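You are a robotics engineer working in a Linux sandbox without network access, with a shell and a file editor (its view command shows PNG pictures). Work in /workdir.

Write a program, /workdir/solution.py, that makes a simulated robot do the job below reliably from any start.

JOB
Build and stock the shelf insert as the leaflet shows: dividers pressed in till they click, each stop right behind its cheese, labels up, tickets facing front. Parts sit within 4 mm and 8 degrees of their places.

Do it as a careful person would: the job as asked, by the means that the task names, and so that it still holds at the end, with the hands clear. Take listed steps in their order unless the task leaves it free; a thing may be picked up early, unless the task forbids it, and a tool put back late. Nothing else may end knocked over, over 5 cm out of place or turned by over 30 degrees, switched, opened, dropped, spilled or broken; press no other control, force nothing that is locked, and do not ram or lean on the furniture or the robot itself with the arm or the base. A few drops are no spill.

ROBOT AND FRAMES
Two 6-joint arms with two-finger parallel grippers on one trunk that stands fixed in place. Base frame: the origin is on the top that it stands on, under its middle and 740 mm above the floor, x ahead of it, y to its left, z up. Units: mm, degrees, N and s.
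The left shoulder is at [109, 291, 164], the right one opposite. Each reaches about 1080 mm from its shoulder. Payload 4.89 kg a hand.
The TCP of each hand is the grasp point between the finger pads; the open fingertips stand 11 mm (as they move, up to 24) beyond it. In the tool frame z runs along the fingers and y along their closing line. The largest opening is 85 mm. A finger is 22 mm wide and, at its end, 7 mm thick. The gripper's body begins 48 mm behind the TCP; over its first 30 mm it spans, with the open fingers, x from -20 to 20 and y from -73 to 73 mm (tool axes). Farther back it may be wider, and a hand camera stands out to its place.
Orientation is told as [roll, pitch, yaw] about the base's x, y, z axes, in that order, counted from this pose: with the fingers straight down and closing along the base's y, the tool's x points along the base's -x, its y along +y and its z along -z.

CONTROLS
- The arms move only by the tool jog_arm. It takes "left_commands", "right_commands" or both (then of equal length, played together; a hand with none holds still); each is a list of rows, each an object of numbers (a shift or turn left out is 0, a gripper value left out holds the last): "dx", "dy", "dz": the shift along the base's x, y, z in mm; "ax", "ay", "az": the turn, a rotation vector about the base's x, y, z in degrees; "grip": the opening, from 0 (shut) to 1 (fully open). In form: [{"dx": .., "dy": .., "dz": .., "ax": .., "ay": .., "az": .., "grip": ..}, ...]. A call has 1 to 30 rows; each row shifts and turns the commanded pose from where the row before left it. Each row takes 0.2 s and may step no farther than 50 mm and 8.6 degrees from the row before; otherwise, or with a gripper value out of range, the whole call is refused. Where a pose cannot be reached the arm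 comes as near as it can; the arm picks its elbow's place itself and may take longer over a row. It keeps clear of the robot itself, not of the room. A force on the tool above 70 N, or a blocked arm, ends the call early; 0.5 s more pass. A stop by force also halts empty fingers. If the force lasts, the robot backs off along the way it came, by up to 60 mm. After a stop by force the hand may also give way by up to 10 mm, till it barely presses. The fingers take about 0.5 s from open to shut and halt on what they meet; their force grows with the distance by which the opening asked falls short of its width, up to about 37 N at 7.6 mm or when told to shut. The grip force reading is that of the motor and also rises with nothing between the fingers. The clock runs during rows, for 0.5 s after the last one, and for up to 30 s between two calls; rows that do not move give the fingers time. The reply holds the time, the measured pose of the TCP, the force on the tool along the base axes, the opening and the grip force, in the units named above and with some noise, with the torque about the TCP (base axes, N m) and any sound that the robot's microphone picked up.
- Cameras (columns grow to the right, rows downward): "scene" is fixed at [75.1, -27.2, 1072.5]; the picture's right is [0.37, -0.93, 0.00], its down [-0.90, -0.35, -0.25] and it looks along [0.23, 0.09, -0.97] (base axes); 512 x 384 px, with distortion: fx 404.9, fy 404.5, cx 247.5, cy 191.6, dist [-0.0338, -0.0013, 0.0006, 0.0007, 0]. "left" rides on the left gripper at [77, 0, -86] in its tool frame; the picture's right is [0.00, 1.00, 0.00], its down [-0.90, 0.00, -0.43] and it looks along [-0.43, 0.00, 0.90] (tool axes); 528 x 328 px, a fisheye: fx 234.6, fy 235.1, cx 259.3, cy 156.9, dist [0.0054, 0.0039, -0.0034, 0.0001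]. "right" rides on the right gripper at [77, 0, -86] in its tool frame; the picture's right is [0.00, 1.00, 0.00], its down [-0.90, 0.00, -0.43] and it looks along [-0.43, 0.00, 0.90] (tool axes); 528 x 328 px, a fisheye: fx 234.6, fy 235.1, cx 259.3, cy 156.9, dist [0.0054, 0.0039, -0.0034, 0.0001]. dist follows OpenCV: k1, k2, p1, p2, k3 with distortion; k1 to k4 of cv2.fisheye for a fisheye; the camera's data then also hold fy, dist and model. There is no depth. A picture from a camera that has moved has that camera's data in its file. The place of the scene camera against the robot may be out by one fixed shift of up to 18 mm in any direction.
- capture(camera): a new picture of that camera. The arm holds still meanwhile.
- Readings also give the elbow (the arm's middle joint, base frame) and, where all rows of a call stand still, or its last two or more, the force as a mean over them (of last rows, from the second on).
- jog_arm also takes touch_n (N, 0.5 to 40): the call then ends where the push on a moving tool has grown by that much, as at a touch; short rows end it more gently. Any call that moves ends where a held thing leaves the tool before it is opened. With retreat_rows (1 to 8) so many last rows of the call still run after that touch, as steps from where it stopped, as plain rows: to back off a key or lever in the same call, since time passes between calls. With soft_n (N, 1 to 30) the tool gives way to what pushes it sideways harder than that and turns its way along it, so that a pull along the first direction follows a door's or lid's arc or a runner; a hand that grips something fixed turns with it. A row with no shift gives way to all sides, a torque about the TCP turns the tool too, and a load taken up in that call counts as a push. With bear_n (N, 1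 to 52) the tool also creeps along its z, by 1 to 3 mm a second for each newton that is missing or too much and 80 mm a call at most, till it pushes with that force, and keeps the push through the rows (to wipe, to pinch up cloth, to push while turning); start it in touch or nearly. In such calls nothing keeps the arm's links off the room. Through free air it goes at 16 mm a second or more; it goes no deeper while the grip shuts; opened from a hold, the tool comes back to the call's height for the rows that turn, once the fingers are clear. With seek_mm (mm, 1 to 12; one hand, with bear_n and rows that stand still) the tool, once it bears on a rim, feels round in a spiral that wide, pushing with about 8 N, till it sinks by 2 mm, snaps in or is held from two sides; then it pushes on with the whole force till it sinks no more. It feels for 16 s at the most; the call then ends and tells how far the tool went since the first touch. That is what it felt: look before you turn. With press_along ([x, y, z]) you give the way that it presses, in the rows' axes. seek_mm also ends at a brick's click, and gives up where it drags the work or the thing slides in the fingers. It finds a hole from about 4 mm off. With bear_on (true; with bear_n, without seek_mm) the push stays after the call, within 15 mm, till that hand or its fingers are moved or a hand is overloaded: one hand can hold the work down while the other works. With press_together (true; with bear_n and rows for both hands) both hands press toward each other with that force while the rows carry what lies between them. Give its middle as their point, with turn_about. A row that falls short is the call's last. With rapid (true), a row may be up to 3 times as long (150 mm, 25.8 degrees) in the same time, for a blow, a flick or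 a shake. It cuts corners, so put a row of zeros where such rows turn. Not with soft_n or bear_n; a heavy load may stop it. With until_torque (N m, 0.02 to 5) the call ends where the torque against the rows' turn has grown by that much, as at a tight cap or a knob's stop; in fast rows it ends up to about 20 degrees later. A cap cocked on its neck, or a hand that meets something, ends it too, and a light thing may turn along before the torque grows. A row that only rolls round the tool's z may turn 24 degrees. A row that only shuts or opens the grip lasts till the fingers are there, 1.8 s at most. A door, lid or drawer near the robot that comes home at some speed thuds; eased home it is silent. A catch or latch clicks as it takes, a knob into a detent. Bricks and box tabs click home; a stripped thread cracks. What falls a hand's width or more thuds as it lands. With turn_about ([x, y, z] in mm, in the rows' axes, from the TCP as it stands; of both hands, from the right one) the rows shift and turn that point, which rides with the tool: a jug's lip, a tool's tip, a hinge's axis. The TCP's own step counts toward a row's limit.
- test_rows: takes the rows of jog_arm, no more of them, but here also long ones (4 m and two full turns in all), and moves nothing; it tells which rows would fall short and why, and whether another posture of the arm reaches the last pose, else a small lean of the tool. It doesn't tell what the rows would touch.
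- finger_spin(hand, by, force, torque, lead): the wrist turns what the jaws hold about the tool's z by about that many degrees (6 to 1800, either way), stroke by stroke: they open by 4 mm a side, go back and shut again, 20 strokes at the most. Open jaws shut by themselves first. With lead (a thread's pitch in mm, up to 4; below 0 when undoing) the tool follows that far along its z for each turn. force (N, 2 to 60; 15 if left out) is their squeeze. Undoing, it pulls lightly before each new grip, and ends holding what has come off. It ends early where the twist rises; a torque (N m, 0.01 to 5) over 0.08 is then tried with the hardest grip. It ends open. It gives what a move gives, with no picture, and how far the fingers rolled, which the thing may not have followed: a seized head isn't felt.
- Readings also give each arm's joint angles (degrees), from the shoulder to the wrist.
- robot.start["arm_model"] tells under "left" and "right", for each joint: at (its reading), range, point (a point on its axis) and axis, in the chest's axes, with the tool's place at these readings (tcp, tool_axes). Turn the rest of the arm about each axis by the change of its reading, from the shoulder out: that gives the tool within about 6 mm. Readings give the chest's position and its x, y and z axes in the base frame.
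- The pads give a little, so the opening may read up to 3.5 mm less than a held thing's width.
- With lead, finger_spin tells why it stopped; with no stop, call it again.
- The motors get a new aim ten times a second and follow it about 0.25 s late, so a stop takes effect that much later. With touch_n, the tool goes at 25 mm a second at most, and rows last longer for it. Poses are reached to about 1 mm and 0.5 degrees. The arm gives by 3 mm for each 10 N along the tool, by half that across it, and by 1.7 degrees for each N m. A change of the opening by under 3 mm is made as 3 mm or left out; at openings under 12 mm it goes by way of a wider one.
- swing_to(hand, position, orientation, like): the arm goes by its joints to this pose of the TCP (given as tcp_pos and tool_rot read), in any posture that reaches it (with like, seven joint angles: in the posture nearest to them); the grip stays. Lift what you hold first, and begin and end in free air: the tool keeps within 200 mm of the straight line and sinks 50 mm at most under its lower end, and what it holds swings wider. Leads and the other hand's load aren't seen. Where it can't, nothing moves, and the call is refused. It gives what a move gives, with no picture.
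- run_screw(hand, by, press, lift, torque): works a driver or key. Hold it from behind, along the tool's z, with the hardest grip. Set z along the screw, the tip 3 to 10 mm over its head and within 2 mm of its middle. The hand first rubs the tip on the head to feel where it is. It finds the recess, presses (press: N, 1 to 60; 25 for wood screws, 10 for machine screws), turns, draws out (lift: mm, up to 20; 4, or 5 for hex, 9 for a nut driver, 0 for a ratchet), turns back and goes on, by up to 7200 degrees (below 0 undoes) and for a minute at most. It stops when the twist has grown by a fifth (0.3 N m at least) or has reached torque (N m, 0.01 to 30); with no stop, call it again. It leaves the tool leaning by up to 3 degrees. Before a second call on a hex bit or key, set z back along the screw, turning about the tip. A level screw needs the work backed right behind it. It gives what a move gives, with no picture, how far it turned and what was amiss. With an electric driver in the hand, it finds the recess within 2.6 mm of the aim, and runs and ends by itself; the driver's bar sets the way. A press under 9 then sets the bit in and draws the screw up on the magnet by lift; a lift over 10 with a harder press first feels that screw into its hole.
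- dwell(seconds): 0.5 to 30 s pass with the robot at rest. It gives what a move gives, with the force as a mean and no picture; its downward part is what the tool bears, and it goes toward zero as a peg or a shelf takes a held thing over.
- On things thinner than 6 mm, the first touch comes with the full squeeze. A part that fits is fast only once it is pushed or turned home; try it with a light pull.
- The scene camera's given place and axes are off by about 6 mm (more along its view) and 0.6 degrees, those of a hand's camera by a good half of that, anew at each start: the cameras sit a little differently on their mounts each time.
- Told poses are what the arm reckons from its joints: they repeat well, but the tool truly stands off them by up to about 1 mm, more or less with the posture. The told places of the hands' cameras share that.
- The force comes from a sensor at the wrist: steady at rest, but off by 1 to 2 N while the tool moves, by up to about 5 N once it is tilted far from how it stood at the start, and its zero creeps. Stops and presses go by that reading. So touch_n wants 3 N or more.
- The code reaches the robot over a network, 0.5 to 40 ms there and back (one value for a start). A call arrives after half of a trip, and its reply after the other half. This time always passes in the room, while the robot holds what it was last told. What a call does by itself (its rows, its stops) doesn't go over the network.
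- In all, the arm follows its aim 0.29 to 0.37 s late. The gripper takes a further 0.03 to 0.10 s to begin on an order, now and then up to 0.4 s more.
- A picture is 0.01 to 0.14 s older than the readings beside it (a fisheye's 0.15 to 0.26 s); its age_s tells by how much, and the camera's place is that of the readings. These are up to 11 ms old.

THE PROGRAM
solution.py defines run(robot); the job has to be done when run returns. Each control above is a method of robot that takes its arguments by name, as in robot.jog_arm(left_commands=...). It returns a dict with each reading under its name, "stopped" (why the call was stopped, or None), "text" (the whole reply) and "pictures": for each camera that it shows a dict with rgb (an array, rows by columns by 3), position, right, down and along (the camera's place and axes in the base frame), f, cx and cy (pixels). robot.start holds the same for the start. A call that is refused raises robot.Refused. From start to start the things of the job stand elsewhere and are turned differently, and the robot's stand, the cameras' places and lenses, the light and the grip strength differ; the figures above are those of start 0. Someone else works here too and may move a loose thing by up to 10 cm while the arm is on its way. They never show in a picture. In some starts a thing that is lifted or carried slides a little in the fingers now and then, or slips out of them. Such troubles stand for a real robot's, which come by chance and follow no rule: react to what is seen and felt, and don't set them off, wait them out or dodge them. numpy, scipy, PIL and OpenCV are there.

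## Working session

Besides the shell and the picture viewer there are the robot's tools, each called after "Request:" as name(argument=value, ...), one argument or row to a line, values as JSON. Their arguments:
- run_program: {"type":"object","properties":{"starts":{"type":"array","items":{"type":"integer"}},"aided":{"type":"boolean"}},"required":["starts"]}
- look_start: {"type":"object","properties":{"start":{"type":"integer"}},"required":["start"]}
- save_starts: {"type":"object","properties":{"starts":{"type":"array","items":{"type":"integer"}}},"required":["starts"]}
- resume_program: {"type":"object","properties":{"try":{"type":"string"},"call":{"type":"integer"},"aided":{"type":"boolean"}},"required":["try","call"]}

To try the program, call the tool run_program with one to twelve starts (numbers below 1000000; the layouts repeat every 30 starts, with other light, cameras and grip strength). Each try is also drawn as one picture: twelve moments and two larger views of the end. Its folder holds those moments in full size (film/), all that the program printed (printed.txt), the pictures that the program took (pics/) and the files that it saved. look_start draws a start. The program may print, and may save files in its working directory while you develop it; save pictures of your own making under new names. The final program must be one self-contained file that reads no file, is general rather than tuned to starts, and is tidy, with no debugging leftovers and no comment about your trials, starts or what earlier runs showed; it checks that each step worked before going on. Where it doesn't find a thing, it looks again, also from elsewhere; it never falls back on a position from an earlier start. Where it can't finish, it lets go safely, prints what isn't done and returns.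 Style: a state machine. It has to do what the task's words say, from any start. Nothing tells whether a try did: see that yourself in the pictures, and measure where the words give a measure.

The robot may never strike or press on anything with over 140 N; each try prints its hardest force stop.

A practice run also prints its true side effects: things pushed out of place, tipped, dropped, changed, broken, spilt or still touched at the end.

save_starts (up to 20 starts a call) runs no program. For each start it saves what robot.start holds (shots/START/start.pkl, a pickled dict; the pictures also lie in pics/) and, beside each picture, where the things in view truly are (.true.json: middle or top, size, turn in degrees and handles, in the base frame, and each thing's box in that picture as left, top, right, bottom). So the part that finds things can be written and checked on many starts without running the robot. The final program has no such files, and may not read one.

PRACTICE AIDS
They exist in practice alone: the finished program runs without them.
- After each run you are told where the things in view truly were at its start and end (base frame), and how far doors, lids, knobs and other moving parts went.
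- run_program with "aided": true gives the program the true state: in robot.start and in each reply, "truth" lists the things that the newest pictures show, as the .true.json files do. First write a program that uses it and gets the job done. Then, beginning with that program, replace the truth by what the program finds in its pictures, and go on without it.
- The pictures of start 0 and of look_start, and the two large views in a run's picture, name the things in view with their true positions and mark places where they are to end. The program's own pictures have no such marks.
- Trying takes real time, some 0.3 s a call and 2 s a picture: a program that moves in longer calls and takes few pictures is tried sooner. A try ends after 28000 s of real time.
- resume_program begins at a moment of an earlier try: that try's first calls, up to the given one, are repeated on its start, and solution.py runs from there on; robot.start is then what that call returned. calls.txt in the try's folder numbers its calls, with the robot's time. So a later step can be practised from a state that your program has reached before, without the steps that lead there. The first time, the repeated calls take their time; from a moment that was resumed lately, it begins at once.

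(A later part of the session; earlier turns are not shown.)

```bash
cd /workdir; ls; wc -l dev/*.py
```

```text
dev
dev_old
dev_v2
pics
runs
shots
solution.py
start0
tmp
   108 dev/arm.py
    36 dev/base.py
    11 dev/build.py
    19 dev/cam.py
    90 dev/collect.py
    48 dev/data.py
    77 dev/debug.py
    31 dev/e1.py
   277 dev/e2.py
    18 dev/e3.py
    10 dev/e4.py
    12 dev/e5.py
     7 dev/ed.py
    41 dev/exp1.py
    57 dev/geo1.py
   681 dev/job.py
    40 dev/lg.py
    36 dev/lib.py
    12 dev/mont.py
   180 dev/parts.py
     9 dev/show.py
    14 dev/t1.py
     9 dev/t10.py
     8 dev/t11.py
    14 dev/t12.py
    29 dev/t13.py
    14 dev/t14.py
    14 dev/t15.py
    15 dev/t16.py
     8 dev/t17.py
    21 dev/t18.py
    18 dev/t19.py
    11 dev/t2.py
    24 dev/t20.py
    47 dev/t3.py
    13 dev/t4.py
    12 dev/t5.py
    20 dev/t6.py
    12 dev/t7.py
    13 dev/t8.py
    24 dev/t9.py
     7 dev/views.py
   583 dev/vision.py
  2730 total
```

```bash
cd /workdir; cat dev/job.py
```

```text
# ---------------------------------------------------------------- the job

class State(enum.Enum):
    CLEAR = enum.auto()
    SURVEY = enum.auto()
    READ = enum.auto()
    CHOOSE = enum.auto()
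    APPROACH = enum.auto()
    GRASP = enum.auto()
    CARRY = enum.auto()
    INSERT = enum.auto()
    PRESS = enum.auto()
    SET_DOWN = enum.auto()
    CHECK = enum.auto()
    LOCATE = enum.auto()
    NUDGE = enum.auto()
    HAND_OVER = enum.auto()
    PUT_ASIDE = enum.auto()
    INSPECT = enum.auto()
    STOW = enum.auto()


class Stuck(Exception):
    """The job cannot go on."""


SURVEYS = ([pose(380, y, 350, 90) for y in (100, -70, -240, -410)],
           [pose(330, -420, 350), pose(430, -250, 350), pose(300, -60, 350, -60), pose(380, 150, 350)])
MEETINGS = [pose(x, y, 230, yaw) for yaw in (0, -25, 25) for x, y in ((360, 0), (420, 0), (330, 80), (330, -80))]
HEADROOM, HOVER, NUDGE, STEEPEST = 22.0, 70.0, 38.0, 52.0
GOOD_SHARE, SURE_SHARE, GOOD_COLOUR = 0.42, 0.6, 0.05
MAX_TRIES, MAX_INSPECTIONS = 36, 4
SLOT_DEPTH = DECK_TOP - SLOT_FLOOR
SLOT_PECKS = [(0, 0), (0, 0), (0, -0.9), (0, 0.9), (1.4, 0), (-1.4, 0), (1.4, 0.9), (-1.4, -0.9), (1.4, -0.9),
              (-1.4, 0.9), (0, -1.7), (0, 1.7), (2.8, 0), (-2.8, 0), (4.2, 0), (-4.2, 0)]
LANE_PECKS = [(0, 0), (2, 0), (-2, 0), (0, 2), (0, -2), (4, 0), (-4, 0), (0, 0)]


class Job:
    def __init__(self, robot):
        self.robot = robot
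        self.left, self.right = Arm(robot, "left"), Arm(robot, "right")
        self.arm, self.calibrated = self.right, set()
        self.deck = Thing("deck", deck_boxes())
        self.leaflet = Thing("leaflet", leaflet_boxes(), np.arange(-45, 46, 7.5))
        self.divider_rack = Thing("divider rack", [box(0, 0, 150, 150, 0, 16, "rack")], HALF_TURN)
        self.tag_rack = Thing("tag rack", [box(0, 0, 84, 210, 0, 17, "rack")])
        self.dividers, self.stops = [Divider() for _ in DIVIDER_SEATS], [Stop() for _ in STOP_SEATS]
        self.tickets, self.cheeses = [Ticket(n) for n in CHEESE_LENGTH], [Cheese(n) for n in CHEESE_LENGTH]
        self.parts = self.dividers + self.stops + self.tickets + self.cheeses
        self.fixtures = [self.deck, self.divider_rack, self.tag_rack]
        self.bases = [box(*arm.base[:2], 160, 160, 0, 300, None) for arm in (self.left, self.right)]
        self.rack(self.dividers, DIVIDER_SEATS, self.divider_rack)
        self.rack(self.stops, STOP_SEATS, self.tag_rack)
        self.views, self.tries, self.inspections = [], Counter(), 0
        self.part = self.grasp = None
        self.trail, self.nudged, self.unread = [], [], False

    def run(self):
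        state = State.CLEAR
        try:
            while state is not None:
                state = getattr(self, "on_" + state.name.lower())()
        except (Stuck, self.robot.Refused) as trouble:
            print("Stopped:", trouble)
            self.let_go()
        missing = [part.name for part in self.parts if part.carrier is not self.deck]
        print("Not done: " + ", ".join(missing) if missing else "The shelf insert is built and stocked.")

    def let_go(self):
        """Puts down what the hand holds and takes the hand away."""
        with contextlib.suppress(Stuck, self.robot.Refused):
            if self.part is not None and self.part.carrier is self.arm and self.holding():
                self.on_put_aside()
        with contextlib.suppress(self.robot.Refused):
            self.on_stow()

    def count_try(self):
        self.tries[self.part] += 1
        if self.tries[self.part] > MAX_TRIES:
            raise Stuck(f"the {self.part.name} could not be put in")

    # ----- what is where

    @staticmethod
    def rack(parts, seats, rack):
        for part, seat in zip(parts, seats):
            part.home = (seat, rack)
            part.put(seat, rack)

    def assembly(self, thing):
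        """A thing's boxes and those of what rides on it, in its own frame."""
        return thing.boxes + [b for p in self.parts if p.carrier is thing for b in moved(p.boxes, p.local)]

    def scene(self, *without):
        """The boxes of all known things but these and what rides on them."""
        return [b for t in (self.leaflet, *self.fixtures, *self.parts)
                if t not in without and t.carrier not in without for b in t.placed()]

    def refit(self, thing, views):
        """Corrects a thing's place and heading from pictures; tells whether it was there."""
        level = Pose(thing.pose.origin, EYE)
        match = fit(moved(self.assembly(thing), ~level @ thing.pose), level, views, self.scene(thing))
        there = match.share > GOOD_SHARE and match.count > 30
        log("refit", thing.name, P(~level @ match.pose), round(match.share, 2), match.count)
        if there:
            thing.put(match.pose @ ~level @ thing.pose)
        return there

    def spot(self, thing, views, area=TABLE_TOP):
        """Searches pictures for a thing that stands on the table; tells whether it was found."""
        match = search(self.assembly(thing), thing.yaws, views, self.scene(thing), area)
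        log("spot", thing.name, P(match.pose), round(match.share, 2), match.count)
        if match.share < GOOD_SHARE or match.count < 60:
            return False
        former_yaw = 0.0 if thing.pose is None else thing.pose.yaw
        turned = thing.yaws is HALF_TURN and abs(wrap(match.pose.yaw - former_yaw)) > 90
        thing.put(match.pose @ pose(yaw=180 * turned))
        return True

    def viewpoints(self, point, height, yaws=(-110, 0, 110), back=30.0):
        """Hand poses from which the camera sees a point from several sides."""
        above = Pose(vec(*point[:2], height), EYE)
        heading = self.arm.heading(*self.arm.polar(above)[:2])
        return [above @ pose(yaw=heading + yaw) @ pose(-back) for yaw in yaws]

    def tour(self, poses):
        return [self.arm.look() for hand in poses
                if self.clearance(hand, MAX_OPENING) > 8 and self.arm.can_travel(hand) and self.arm.travel(hand)]

    def find(self, thing):
        """Looks for the deck or a rack round its last place, then over the whole table."""
        self.rise(250)
        centre = thing.pose.origin
        if self.spot(thing, self.tour(self.viewpoints(centre, 290)), (centre[:2] - 150, centre[:2] + 150)):
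            return
        if not any(self.spot(thing, self.tour(poses)) for poses in SURVEYS):
            raise Stuck(f"the {thing.name} was not found")

    def follow(self, views):
        """Corrects the places of the things that stand free, and seeks those that should be in view but are not."""
        for thing in self.fixtures + [c for c in self.cheeses if c.carrier is None and c.pose is not None]:
            centre = thing.pose.origin
            if sum(view.sees(centre[None])[0] for view in views) > 1 and not self.refit(thing, views):
                self.spot(thing, views, (centre[:2] - 130, centre[:2] + 130))

    def verify(self, part, place, views):
        """Whether pictures show a part in a place."""
        match = refine(part, place, views, self.scene(part), (6, 4, 3, 2, 2))
        log("verify", part.name, P(~place @ match.pose), round(match.share, 2), match.count)
        return match.share > GOOD_SHARE and match.count > 40 and part.is_at(match.pose, place)

    def lose(self, *places):
        """Gives the part up as lying somewhere along these places."""
        self.trail = list(places)
        self.part.put(None)
        return State.LOCATE

    def dropped(self):
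        return self.lose(self.trail[0], self.arm.pose.origin)

    # ----- the arms

    @property
    def other(self):
        return self.left if self.arm is self.right else self.right

    def arms_for(self, point):
        """Both arms, the handier one first."""
        return sorted((self.left, self.right),
                      key=lambda arm: abs(np.linalg.norm(point - arm.base) - 480) - 150 * (arm is self.arm))

    def use(self, arm):
        """Parks the other arm beside the table and brings this one over the deck."""
        if arm is not self.arm:
            self.rise()
            self.arm.park()
            self.arm = arm
            if not (arm.unpark() and arm.travel(self.deck.pose @ pose(z=300), MAX_OPENING)):
                raise Stuck(f"the {arm.side} arm cannot come to the deck")
        if arm not in self.calibrated:
            self.calibrate([])

    def calibrate(self, views):
        """Finds how the camera sits on the hand from views of the deck, high and low and from three sides."""
        side, deck = self.arm.sign * 90, self.deck
        if not views:
            views = self.tour([deck.pose @ pose(0, y, 320, -side) for y in (-side * 1.2, side * 1.6)])
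            self.arm.camera.balance(views)
        views = views + self.tour([deck.pose @ pose(20, 0, 145, yaw) for yaw in (-side, 0, side)])
        match = fit(self.assembly(deck), deck.pose, views, self.scene(deck), ON_TABLE, (12, 8, 5, 3, 2, 2), 3.0, True)
        log("calibrate", P(match.pose), match.share, self.arm.camera.mount)
        if match.share < GOOD_SHARE:
            raise Stuck(f"the {self.arm.side} camera does not show the deck clearly")
        deck.put(match.pose)
        self.calibrated.add(self.arm)

    def clearance(self, hand, opening):
        """The least distance from the hand to the table and to any thing but the part."""
        boxes = moved(hand_boxes(opening), hand)
        near = [b for b in self.scene(self.part, self.arm) if b.half.min() > 0.1
                and distance(hand.at(0, 0, 100)[None], [b])[0] < 250]
        return min(outline(boxes)[:, 2].min(), gap(boxes, [MAST, *near]))

    def over(self, hand):
        """The pose straight above at which the hand and its load clear all things."""
        load = hand_boxes(0) + [b for p in self.parts if p.carrier is self.arm for b in moved(p.boxes, p.local)]
        top = outline(self.scene(self.leaflet, self.arm), 20.0)[:, 2].max()
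        return hand.shifted(UP * max(0.0, top + HEADROOM - outline(moved(load, hand))[:, 2].min()))

    def rise(self, height=0.0):
        hand = self.over(self.arm.aim)
        hand = hand.shifted(UP * max(0.0, height - hand.origin[2]))
        if hand.origin[2] > self.arm.aim.origin[2] + 1:
            self.arm.move(hand)

    def can_go(self, hand, *further):
        return self.arm.can_travel(self.over(hand), hand, *further)

    def go(self, hand, opening=None):
        """Crosses the table above all things and comes down to a pose."""
        return self.arm.travel(self.over(hand), opening) and self.arm.move(hand)

    def hand_for(self, place):
        return place @ ~self.part.local

    def holding(self):
        return self.arm.opening > max(self.grasp.width - 4.5, 1.2)

    def take(self, arm, grasp):
        """Closes a hand on the part; tells whether the fingers halted at its width."""
        arm.grip(0 if grasp.width < 12 else grasp.width - 8)
        if max(grasp.width - 4.5, 1.2) < arm.opening < grasp.width + 2.5:
            self.part.put(self.part.squared(~arm.pose @ self.part.pose), arm)
            return True
        arm.grip(grasp.opening)
        return False

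    def feel(self, place, start, end=-3.0):
        """Lowers the held part over a place from one height towards another; tells at which it came to rest."""
        arm, above = self.arm, self.hand_for(place.shifted(start * UP))
        arm.move(arm.aim.shifted(UP * max(0.0, above.origin[2] - arm.aim.origin[2])), above)
        arm.move(self.hand_for(place.shifted(end * UP)), step=3.0, touch_n=5)
        log("at", P(~place @ self.part.pose))
        return (self.part.pose.origin - place.origin)[2]

    # ----- the states: getting to know the table

    def on_clear(self):
        for arm in (self.left, self.right):
            x, y, z = arm.aim.origin
            if not arm.move(Pose(vec(min(x, 450), y, max(z, 350)), arm.aim.axes), opening=MAX_OPENING):
                raise Stuck(f"the {arm.side} hand cannot rise")
        self.left.park()
        return State.SURVEY

    def on_survey(self):
        """Finds the deck, the leaflet, the racks and the cheeses."""
        wanted = [self.leaflet, *self.fixtures, *self.cheeses]
        for poses in SURVEYS:
            self.views += self.tour(poses)
            self.arm.camera.balance(self.views)
            if not self.calibrated and self.spot(self.deck, self.views):
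                self.calibrate(self.views)
            wanted = [t for t in wanted if t.pose is None and not self.spot(t, self.views)]
            if not wanted:
                return State.READ
        raise Stuck("not found: " + ", ".join(t.name for t in wanted))

    def on_read(self):
        """Takes the lanes' order from the leaflet's plan view, and tells the tickets apart by colour."""
        def drawn(order):
            patches = [decal(56, PLAN_Y + PLAN_PITCH * (i - 1), 16, 20, 0.5, c.name) for i, c in enumerate(order)]
            return tint(moved(patches, self.leaflet.pose @ SHEET), self.views, self.scene(self.leaflet))

        def racked(order):
            boxes = [b for t, seat in zip(order, TICKET_SEATS) for b in moved(t.boxes, self.tag_rack.pose @ seat)]
            return tint(boxes, self.views, self.scene())

        lanes = max(itertools.permutations(self.cheeses), key=drawn)
        self.rack(max(itertools.permutations(self.tickets), key=racked), TICKET_SEATS, self.tag_rack)
        log("lanes", [c.name for c in lanes], np.sort([drawn(o) for o in itertools.permutations(self.cheeses)])[-2:])
        for divider, y in zip(self.dividers, DIVIDER_YS):
            divider.target = pose(DIVIDER_X, y, SLOT_FLOOR)
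        for cheese, ticket, stop in zip(self.cheeses, self.tickets, self.stops):
            y = LANE_YS[lanes.index(cheese)]
            stop_x = min(x for x in STOP_XS if x - 3 > LIP_BACK + cheese.size[0])
            stop.target, ticket.target = pose(stop_x, y, SLOT_FLOOR, -90), pose(TICKET_X, y, SLOT_FLOOR, -90)
            cheese.target = pose((LIP_BACK + stop_x - 3) / 2, y, DECK_TOP)
        self.parts[-3:] = lanes[0], lanes[2], lanes[1]
        self.use(self.left)
        return State.CHOOSE

    # ----- the states: putting a part in

    def on_choose(self):
        self.part = next((p for p in self.parts if p.carrier is not self.deck), None)
        return State.INSPECT if self.part is None else State.APPROACH

    def crowded(self):
        """Whether a cheese in the next lane leaves room for no more than the fingertips."""
        return self.part in self.cheeses and any(
            c.carrier is self.deck and abs(c.target.origin[1] - self.part.target.origin[1]) < 70 for c in self.cheeses)

    def plan(self):
        """Chooses the arm and the grasp that reach the part, clear of all else, with the fewest steps to follow."""
        part = self.part

        def effort(arm, grasp):
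            hands = [place @ grasp.hand for place in (part.pose, self.deck.pose @ part.target)[:2 - bool(grasp.steps)]]
            return grasp.cost + hands[0].tilt / 15 + sum(abs(arm.polar(hand)[3]) for hand in hands) / 150
< truncated lines 314-403 >
...Lowers a plate into its slot, trying round about if it lands on the rim."""
        part, arm = self.part, self.arm
        slot, arm.clicks = self.deck.pose @ part.target, 0
        for attempt, (x, y) in enumerate(SLOT_PECKS):
            if attempt == 1:
                self.stand_on_deck()
            height = self.feel(slot @ pose(x, y), SLOT_DEPTH + (4 if attempt else 22))
            if not self.holding():
                return self.dropped()
            if height < SLOT_DEPTH - 3 or arm.clicks:
                return State.PRESS if isinstance(part, Divider) else State.CHECK
        return State.CARRY

    def on_press(self):
        """Presses a divider till it clicks; one that hangs askew on the rim is levelled on the deck for a new try."""
        part, arm = self.part, self.arm
        for force in (15, 30, 48):
            if not arm.clicks:
                arm.press(force)
        log("pressed", arm.clicks, P(~(self.deck.pose @ part.target) @ part.pose))
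        if arm.clicks or part.pose.origin[2] < SLOT_FLOOR + 2:
            return State.CHECK
        self.stand_on_deck()
        arm.press(35)
        return State.CARRY

    def on_set_down(self):
        """Lowers a cheese between lip and stop, trying round about if it lands on either."""
        part, arm = self.part, self.arm
        place, height = self.deck.pose @ part.target, 65.0
        for x, y in LANE_PECKS:
            height = self.feel(place @ pose(x, y), height + 4, 5 if self.crowded() else -2)
            if not self.holding():
                return self.dropped()
            if height < 6.5:
                break
        if height > 16:
            return State.PUT_ASIDE if self.tries[part] % 2 else State.CARRY
        return State.CHECK

    def on_check(self):
        """Lets the part go, and looks at it from both sides."""
        part, arm = self.part, self.arm
        arm.grip(self.grasp.width + (4 if isinstance(part, Cheese) else 10))
        part.put(part.target, self.deck)
        arm.move(arm.aim @ pose(z=35))
        self.rise()
        across = wrap(arm.polar(arm.aim)[3] + 90, 180)
        views = self.tour(self.viewpoints(part.pose.origin, 130, (across, across - np.copysign(160, across))))
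        self.refit(self.deck, views)
        return State.CHOOSE if self.verify(part, part.pose, views) else self.lose(part.pose.origin)

    def on_inspect(self):
        """Looks the whole insert over from three sides, and goes back to a part that is not in its place."""
        self.inspections += 1
        self.rise(170)
        views = self.tour(self.viewpoints(self.deck.pose.origin, 170, back=0))
        if not self.refit(self.deck, views):
            self.find(self.deck)
        self.part = next((part for part in self.parts if not self.verify(part, part.pose, views)), None)
        if self.part is None or self.inspections > MAX_INSPECTIONS:
            return State.STOW
        return self.lose(self.part.pose.origin)

    def on_stow(self):
        self.arm.move(self.arm.aim.shifted(UP * max(0.0, 300 - self.arm.aim.origin[2])))

    # ----- the states: getting back a part that has fallen or been moved

    def likely_spots(self):
        """Where the lost part may lie: where it was left, else as pictures of its trail or the whole table suggest."""
        if len(self.trail) == 1:
            yield self.trail[0]
        trail, views = np.linspace(self.trail[-1], self.trail[0], 4), []
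        area = (trail.min(0)[:2] - 150, trail.max(0)[:2] + 150)
        for poses in ([self.viewpoints(p, 240, [yaw])[0] for p, yaw in zip(trail, (-90, 0, 90, 0))], *SURVEYS):
            self.rise(240)
            views += self.tour(poses)
            self.follow(views)
            evidence = [Evidence(view, self.part, self.scene() + self.bases) for view in views]
            for guess in tumbled_guesses(self.part, evidence, area)[:12] if views else ():
                yield guess.at(*self.part.middle)
            yield from self.trail
            area = TABLE_TOP

    def on_locate(self):
        """Looks closely at one likely spot after the other."""
        self.count_try()
        self.rise(130)
        self.arm.grip(MAX_OPENING)
        tried = []
        for spot in self.likely_spots():
            if all(np.linalg.norm((spot - other)[:2]) > 45 for other in tried):
                log("guess", self.part.name, spot)
                tried.append(spot)
                self.use(self.arms_for(spot)[0])
                height = max(np.clip(spot[2], 0, 100) + 80, self.over(pose()).origin[2])
                if self.settle(self.tour(self.viewpoints(spot, height, (-120, -40, 40, 120))), spot):
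                    return State.CHOOSE if self.part.carrier is self.deck else State.APPROACH
        raise Stuck(f"the {self.part.name} was not found")

    def settle(self, views, spot):
        """Takes the part's pose from close pictures of a spot; tells whether it is there."""
        part = self.part
        if len(views) < 2:
            return False
        self.follow(views)
        seats = [(local, thing) for local, thing in filter(None, ((part.target, self.deck), part.home))
                 if np.linalg.norm(((thing.pose @ local).origin - spot)[:2]) < 60]
        for local, thing in seats:
            if self.verify(part, thing.pose @ local, views):
                part.put(local, thing)
                return True
        hints = [thing.pose @ local @ pose(z=z) for local, thing in seats for z in (6, 12)]
        match, colour = locate(part, views, self.scene() + self.bases, (spot[:2] - 60, spot[:2] + 60), hints)
        log("located", part.name, P(match.pose), round(match.share, 2), match.count, "colour", round(colour, 2), "marks", round(part.marks(match, views, self.scene()), 3))
        seen = match.count / len(views) / (part.size[0] + part.size[2])
        if match.share < SURE_SHARE or seen < 0.4 or colour < GOOD_COLOUR:
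            return False
        self.unread = isinstance(part, Ticket) and part.marks(match, views, self.scene()) <= 0
        part.put(match.pose)
        return True

    def nudges(self):
        """Poses of the shut hand on the part or behind it, with a shift that takes it to the open; the best first."""
        part = self.part
        points, middle = face_points(part.placed(), 3.0)[0], part.pose.at(*part.middle)
        foot = points[:, 2].min()
        walls = [MAST, *self.bases, *(b for b in self.scene(part) if b.half.min() > 0.1
                                      and outline([b])[:, 2].max() > foot + 3)]

        def room(way):
            gaps = np.array([distance(points[::5] + way * length, walls) for length in (6, 12, 24, NUDGE, 80, 130)])
            blocked = np.maximum.accumulate(np.mean(gaps == 0, 1))
            return np.max((np.minimum(gaps, 30).mean(1) - 300 * blocked)[3:] - vec(0, 4, 8))

        def on_top(way):
            return vec(*middle[:2], points[np.linalg.norm((points - middle)[:, :2], axis=1) < 12, 2].max())

        def behind(way):
            band = points[np.abs((points - middle) @ np.cross(UP, way)) < 9]
            back = (middle - band) @ way
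            return vec(*(middle - way * (back.max() + 16))[:2], band[back > back.max() - 4, 2].min() + 1.5)

        ways = [unit(axis * (1 - UP)) for axis in AXES @ part.pose.axes.T if abs(axis[2]) < 0.9]
        ways += [turn(angle)[:, 0] for angle in range(0, 360, 15)]
        holds = (on_top, behind) if abs(part.pose.axes[2, 1]) > 0.97 else (behind, on_top)
        for way, hold, yaw in itertools.product(sorted(ways, key=room, reverse=True)[:14], holds, (90, 270, 0, 180)):
            hand = Pose(hold(way) + finger_reach(0) * UP, turn(bearing(way) + yaw))
            if hold is on_top or gap(moved(hand_boxes(0), hand), part.placed()) > 1:
                yield hand, way, hold is on_top

    def on_nudge(self):
        """Drags or pushes a part that leaves the fingers no room, in a way that has not been in vain before."""
        middle = self.part.pose.at(*self.part.middle)
        nearest = min(self.fixtures, key=lambda thing: distance(middle[None], thing.placed())[0])
        lie = (~nearest.pose).at(*middle)
        in_vain = [(way, drag) for former, way, drag in self.nudged if np.linalg.norm(former - lie) < 10]
        for (hand, way, drag), arm in itertools.product(self.nudges(), self.arms_for(middle)):
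            shift = way * (NUDGE if drag else NUDGE + 9)
            if (any(drag == dragged and way @ went > 0.85 for went, dragged in in_vain) or not arm.within(hand)
                    or min(self.clearance(hand.shifted(share * shift), 0) for share in (0, 0.5, 1)) < 0.5):
                continue
            self.use(arm)
            if self.can_go(hand, hand.shifted(shift)):
                log("drag" if drag else "push", P(hand), shift)
                self.nudged.append((lie, way, drag))
                self.go(hand @ pose(z=30), 0)
                arm.move(hand @ pose(z=-6 * drag), step=4.0, touch_n=4)
                arm.move(arm.aim.shifted(shift), step=3.0, **({"bear_n": 5} if drag else {"touch_n": 8}))
                arm.move(arm.aim.shifted(-3 * way + 3 * UP))
                return self.lose(middle + NUDGE * way)
        raise Stuck(f"the {self.part.name} cannot be taken as it lies")

    def meeting(self, place, *lean):
        """The part's pose at a meeting place, with its top leaning to the free hand as far as the holding hand leans away."""
        part, sign = self.part, self.arm.sign
        hand = (~part.local).axes[:, 2]
        up, across = unit(hand + UP), sign * unit(hand - UP)
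        return place @ pose(roll=-sign * sum(lean)) @ ~Pose(part.middle, np.c_[np.cross(across, up), across, up])

    def read_ticket(self, place):
        """Shows a ticket's hidden face to the other hand's camera, to learn which edge is its top."""
        part, giver, taker = self.part, self.arm, self.other
        if not giver.travel(self.hand_for(self.meeting(place, 30))):
            return
        eyes = [place @ pose(roll=giver.sign * 55) @ pose(z=70, yaw=yaw) for yaw in (0, 180)]
        eye = next((eye for eye in eyes if taker.can_travel(eye)), None)
        if eye is not None and taker.travel(eye, MAX_OPENING):
            views = [taker.look()]
            ways = [part.about_middle(turn(0, pitch)) for pitch in (0, 180)]
            log("read", [part.marks(Match(part.pose @ way, 1, 0), views, []) for way in ways])
            way = max(ways, key=lambda w: part.marks(Match(part.pose @ w, 1.0, 0), views, []))
            part.put(part.local @ way, giver)
            self.unread = False
        taker.unpark()

    def on_hand_over(self):
        """Passes a plate to the other hand, which takes it by its faces at the top edge."""
        part, giver, taker = self.part, self.arm, self.other
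        self.rise(MEETINGS[0].origin[2])
        taker.unpark()
        for place in MEETINGS:
            if not (self.holding() and giver.can_travel(self.hand_for(self.meeting(place)))):
                continue
            if self.unread:
                self.read_ticket(place)
            if self.unread or not giver.travel(self.hand_for(self.meeting(place))):
                continue
            target = self.deck.pose @ part.target
            grasps = sorted(part.second_grasps(~part.local, self.grasp.opening),
                            key=lambda g: g.cost + abs(taker.polar(target @ g.hand)[3]) / 150)
            for grasp in grasps:
                hand = part.pose @ grasp.hand
                if taker.within(target @ grasp.hand) and taker.can_travel(hand @ pose(z=HOVER), hand):
                    return self.pass_over(grasp)
        taker.park()
        return State.PUT_ASIDE if self.holding() else self.dropped()

    def pass_over(self, grasp):
        part, giver, taker = self.part, self.arm, self.other
        hand = part.pose @ grasp.hand
        log("pass", P(giver.pose), P(hand), P(grasp.hand))
        taker.travel(hand @ pose(z=HOVER), grasp.opening + 6)
        taker.move(hand, touch_n=6)
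        if np.linalg.norm(taker.pose.origin - hand.origin) > 4 or not self.take(taker, grasp):
            taker.move(hand @ pose(z=120))
            taker.park()
            giver.move(giver.aim)
            return State.PUT_ASIDE if self.holding() else self.dropped()
        giver.grip(self.grasp.opening + 4)
        giver.move(giver.aim @ pose(z=50))
        giver.grip(MAX_OPENING)
        views = [giver.look(), taker.look()]
        hands = [b for view in views for b in view.gripper]
        match = fit(part.boxes, part.pose, views, self.scene(part) + hands, (0, 1, 2, 4), spacing=1.5)
        log("passed", P(~part.pose @ match.pose), round(match.share, 2), match.count)
        if match.share > GOOD_SHARE:
            part.put(part.squared(~taker.pose @ match.pose), taker)
        giver.move(giver.aim @ pose(z=80))
        giver.park()
        self.arm, self.grasp, self.trail = taker, grasp, [hand.origin]
        return State.CARRY

    def free_places(self):
        """Poses for the held part on the bare table, resting the way that its grasp is meant for."""
        part, scene = self.part, self.scene(self.arm)
        spots = np.array([vec(x, y, 30) for x in range(140, 520, 30) for y in range(-600, 420, 30)])
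        room = np.minimum(distance(spots, [MAST, *scene]), distance(spots + 150 * UP, self.leaflet.placed()) - 100)
        reach = np.linalg.norm(spots - self.arm.base, axis=1)
        far = np.min([np.linalg.norm(spots - arm.base, axis=1) for arm in (self.left, self.right)], 0)
        merit = (np.minimum(room, 110) - np.maximum(0, 320 - far) - 0.1 * np.abs(reach - 450)
                 - 0.1 * np.linalg.norm(spots - self.deck.pose.origin, axis=1))
        axes = swing(part.pose.axes @ self.grasp.rest, UP) @ part.pose.axes
        for spot, yaw in itertools.product(spots[np.argsort(-merit)[:12]], (0, 45, -45, 90, -90, 135, -135, 180)):
            place = Pose(spot - turn(yaw) @ axes @ part.middle, turn(yaw) @ axes)
            yield place.shifted(-UP * outline(moved(part.boxes, place), 2.0)[:, 2].min())

    def on_put_aside(self):
        """Lays the part on the bare table, to take it anew from there."""
        part, arm = self.part, self.arm
        self.rise()
        place = next((p for p in self.free_places() if self.clearance(self.hand_for(p.shifted(8 * UP)), self.grasp.opening) > 2
                      and self.can_go(self.hand_for(p), self.hand_for(p) @ pose(z=HOVER))), None)
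        if place is None:
            raise Stuck(f"there is no room to put the {part.name} down")
        log("aside", P(place), P(self.hand_for(place)))
        self.go(self.hand_for(place.shifted(25 * UP)))
        if not self.holding():
            return self.dropped()
        self.feel(place, 25, -6)
        arm.grip(self.grasp.opening)
        spot = part.pose.at(*part.middle)
        arm.move(arm.aim @ pose(z=HOVER))
        return self.lose(spot)


def run(robot):
    Job(robot).run()
```

```bash
cd /workdir; sed -n 305,410p dev/job.py
```

```text
            c.carrier is self.deck and abs(c.target.origin[1] - self.part.target.origin[1]) < 70 for c in self.cheeses)

    def plan(self):
        """Chooses the arm and the grasp that reach the part, clear of all else, with the fewest steps to follow."""
        part = self.part

        def effort(arm, grasp):
            hands = [place @ grasp.hand for place in (part.pose, self.deck.pose @ part.target)[:2 - bool(grasp.steps)]]
            return grasp.cost + hands[0].tilt / 15 + sum(abs(arm.polar(hand)[3]) for hand in hands) / 150

        def depth(grasp):
            return part.size[2] + finger_reach(grasp.width) - grasp.hand.origin[2]

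        for steps in range(4):
            grasps = [g for g in part.grasps(steps) if (part.pose @ g.hand).tilt < STEEPEST
                      and not (steps == 0 and self.crowded() and depth(g) > 11)]
            for arm in self.arms_for(part.pose.origin):
                for grasp in sorted(grasps, key=lambda g: effort(arm, g)):
                    hand = part.pose @ grasp.hand
                    if arm.within(hand) and self.clearance(hand @ pose(z=2), grasp.opening) > 1:
                        self.use(arm)
                        if self.can_go(hand @ pose(z=HOVER), hand, hand.shifted(90 * UP)):
                            log("plan", part.name, arm.side, P(hand), "steps", steps, "cost", grasp.cost, "width", grasp.width, P(grasp.hand))
                            return grasp
        return None

    def on_approach(self):
        """Hovers over the part and looks whether it still is where it was."""
        part, whole = self.part, self.part.carrier or self.part
        self.count_try()
        self.rise()
        self.grasp = self.plan()
        if self.grasp is None:
            return State.NUDGE
        self.go(part.pose @ self.grasp.hand @ pose(z=HOVER), self.grasp.opening)
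        for height in (HOVER, 36):
            before = part.pose
            self.arm.move(before @ self.grasp.hand @ pose(z=height), touch_n=10)
            if not self.refit(whole, [self.arm.look()]):
                if whole is part:
                    return self.lose(before.origin - 30, before.origin + 30)
                self.find(whole)
                return State.APPROACH
            if np.linalg.norm(part.pose.origin - before.origin) > 8:
                return State.APPROACH
            if whole is part and isinstance(part, Plate) and abs(before.axes[2, 1]) < 0.9:
                part.put(before)
        return State.GRASP

    def on_grasp(self):
        part, arm, grasp = self.part, self.arm, self.grasp
        hand, racked = part.pose @ grasp.hand, part.carrier is not None
        arm.move(hand @ pose(z=33), hand, touch_n=8)
        self.trail = [part.pose.at(*part.middle)]
        if np.linalg.norm(arm.pose.origin - hand.origin) > 4 or not self.take(arm, grasp):
            arm.move(hand @ pose(z=40))
            return State.APPROACH if racked and self.tries[part] < 3 else self.lose(*self.trail)
        arm.move(arm.aim.shifted(15 * (part.pose.axes[:, 2] if grasp.steps == 0 else UP)))
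        self.rise()
        if not self.holding():
            return self.dropped()
        if grasp.steps == 0:
            return State.CARRY
        return State.HAND_OVER if grasp.steps == 1 and isinstance(part, Plate) else State.PUT_ASIDE

    def on_carry(self):
        """Brings the part over its place, and looks at the deck and at how the part sits in the fingers."""
        part, arm = self.part, self.arm
        self.count_try()
        self.rise()
        if not isinstance(part, (Divider, Ticket)):
            part.put(min((part.local, part.local @ pose(yaw=180)),
                         key=lambda held: abs(arm.polar(self.deck.pose @ part.target @ ~held)[3])), arm)
        arrived = self.go(self.hand_for(self.deck.pose @ part.target @ pose(z=60 if isinstance(part, Plate) else 75)))
        if not self.holding():
            return self.dropped()
        if not arrived:
            return State.PUT_ASIDE
        view = arm.look()
        if not self.refit(self.deck, [view]):
            self.find(self.deck)
            return State.CARRY
        if isinstance(part, Cheese):
            return State.SET_DOWN
        free = (0, 1) if isinstance(part, Divider) else (1,)
        match = fit(part.boxes, part.pose, [view], self.scene(part), free, (12, 9, 6, 4, 3, 2), 0.7)
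        log("hold", P(~part.pose @ match.pose), round(match.share, 2), match.count)
        if match.share > GOOD_SHARE:
            part.put(~arm.pose @ match.pose, arm)
        return State.INSERT

    def stand_on_deck(self):
        """Sets the held plate on the deck beside its slot, to learn how far it reaches below the fingers."""
        part = self.part
        foot = self.feel(self.deck.pose @ pose(7, 5 * isinstance(part, Divider), SLOT_DEPTH) @ part.target, 26, -10)
        part.put(part.local @ pose(z=-foot), self.arm)

    def on_insert(self):
        """Lowers a plate into its slot, trying round about if it lands on the rim."""
        part, arm = self.part, self.arm
        slot, arm.clicks = self.deck.pose @ part.target, 0
        for attempt, (x, y) in enumerate(SLOT_PECKS):
            if attempt == 1:
                self.stand_on_deck()
            height = self.feel(slot @ pose(x, y), SLOT_DEPTH + (4 if attempt else 22))
            if not self.holding():
```

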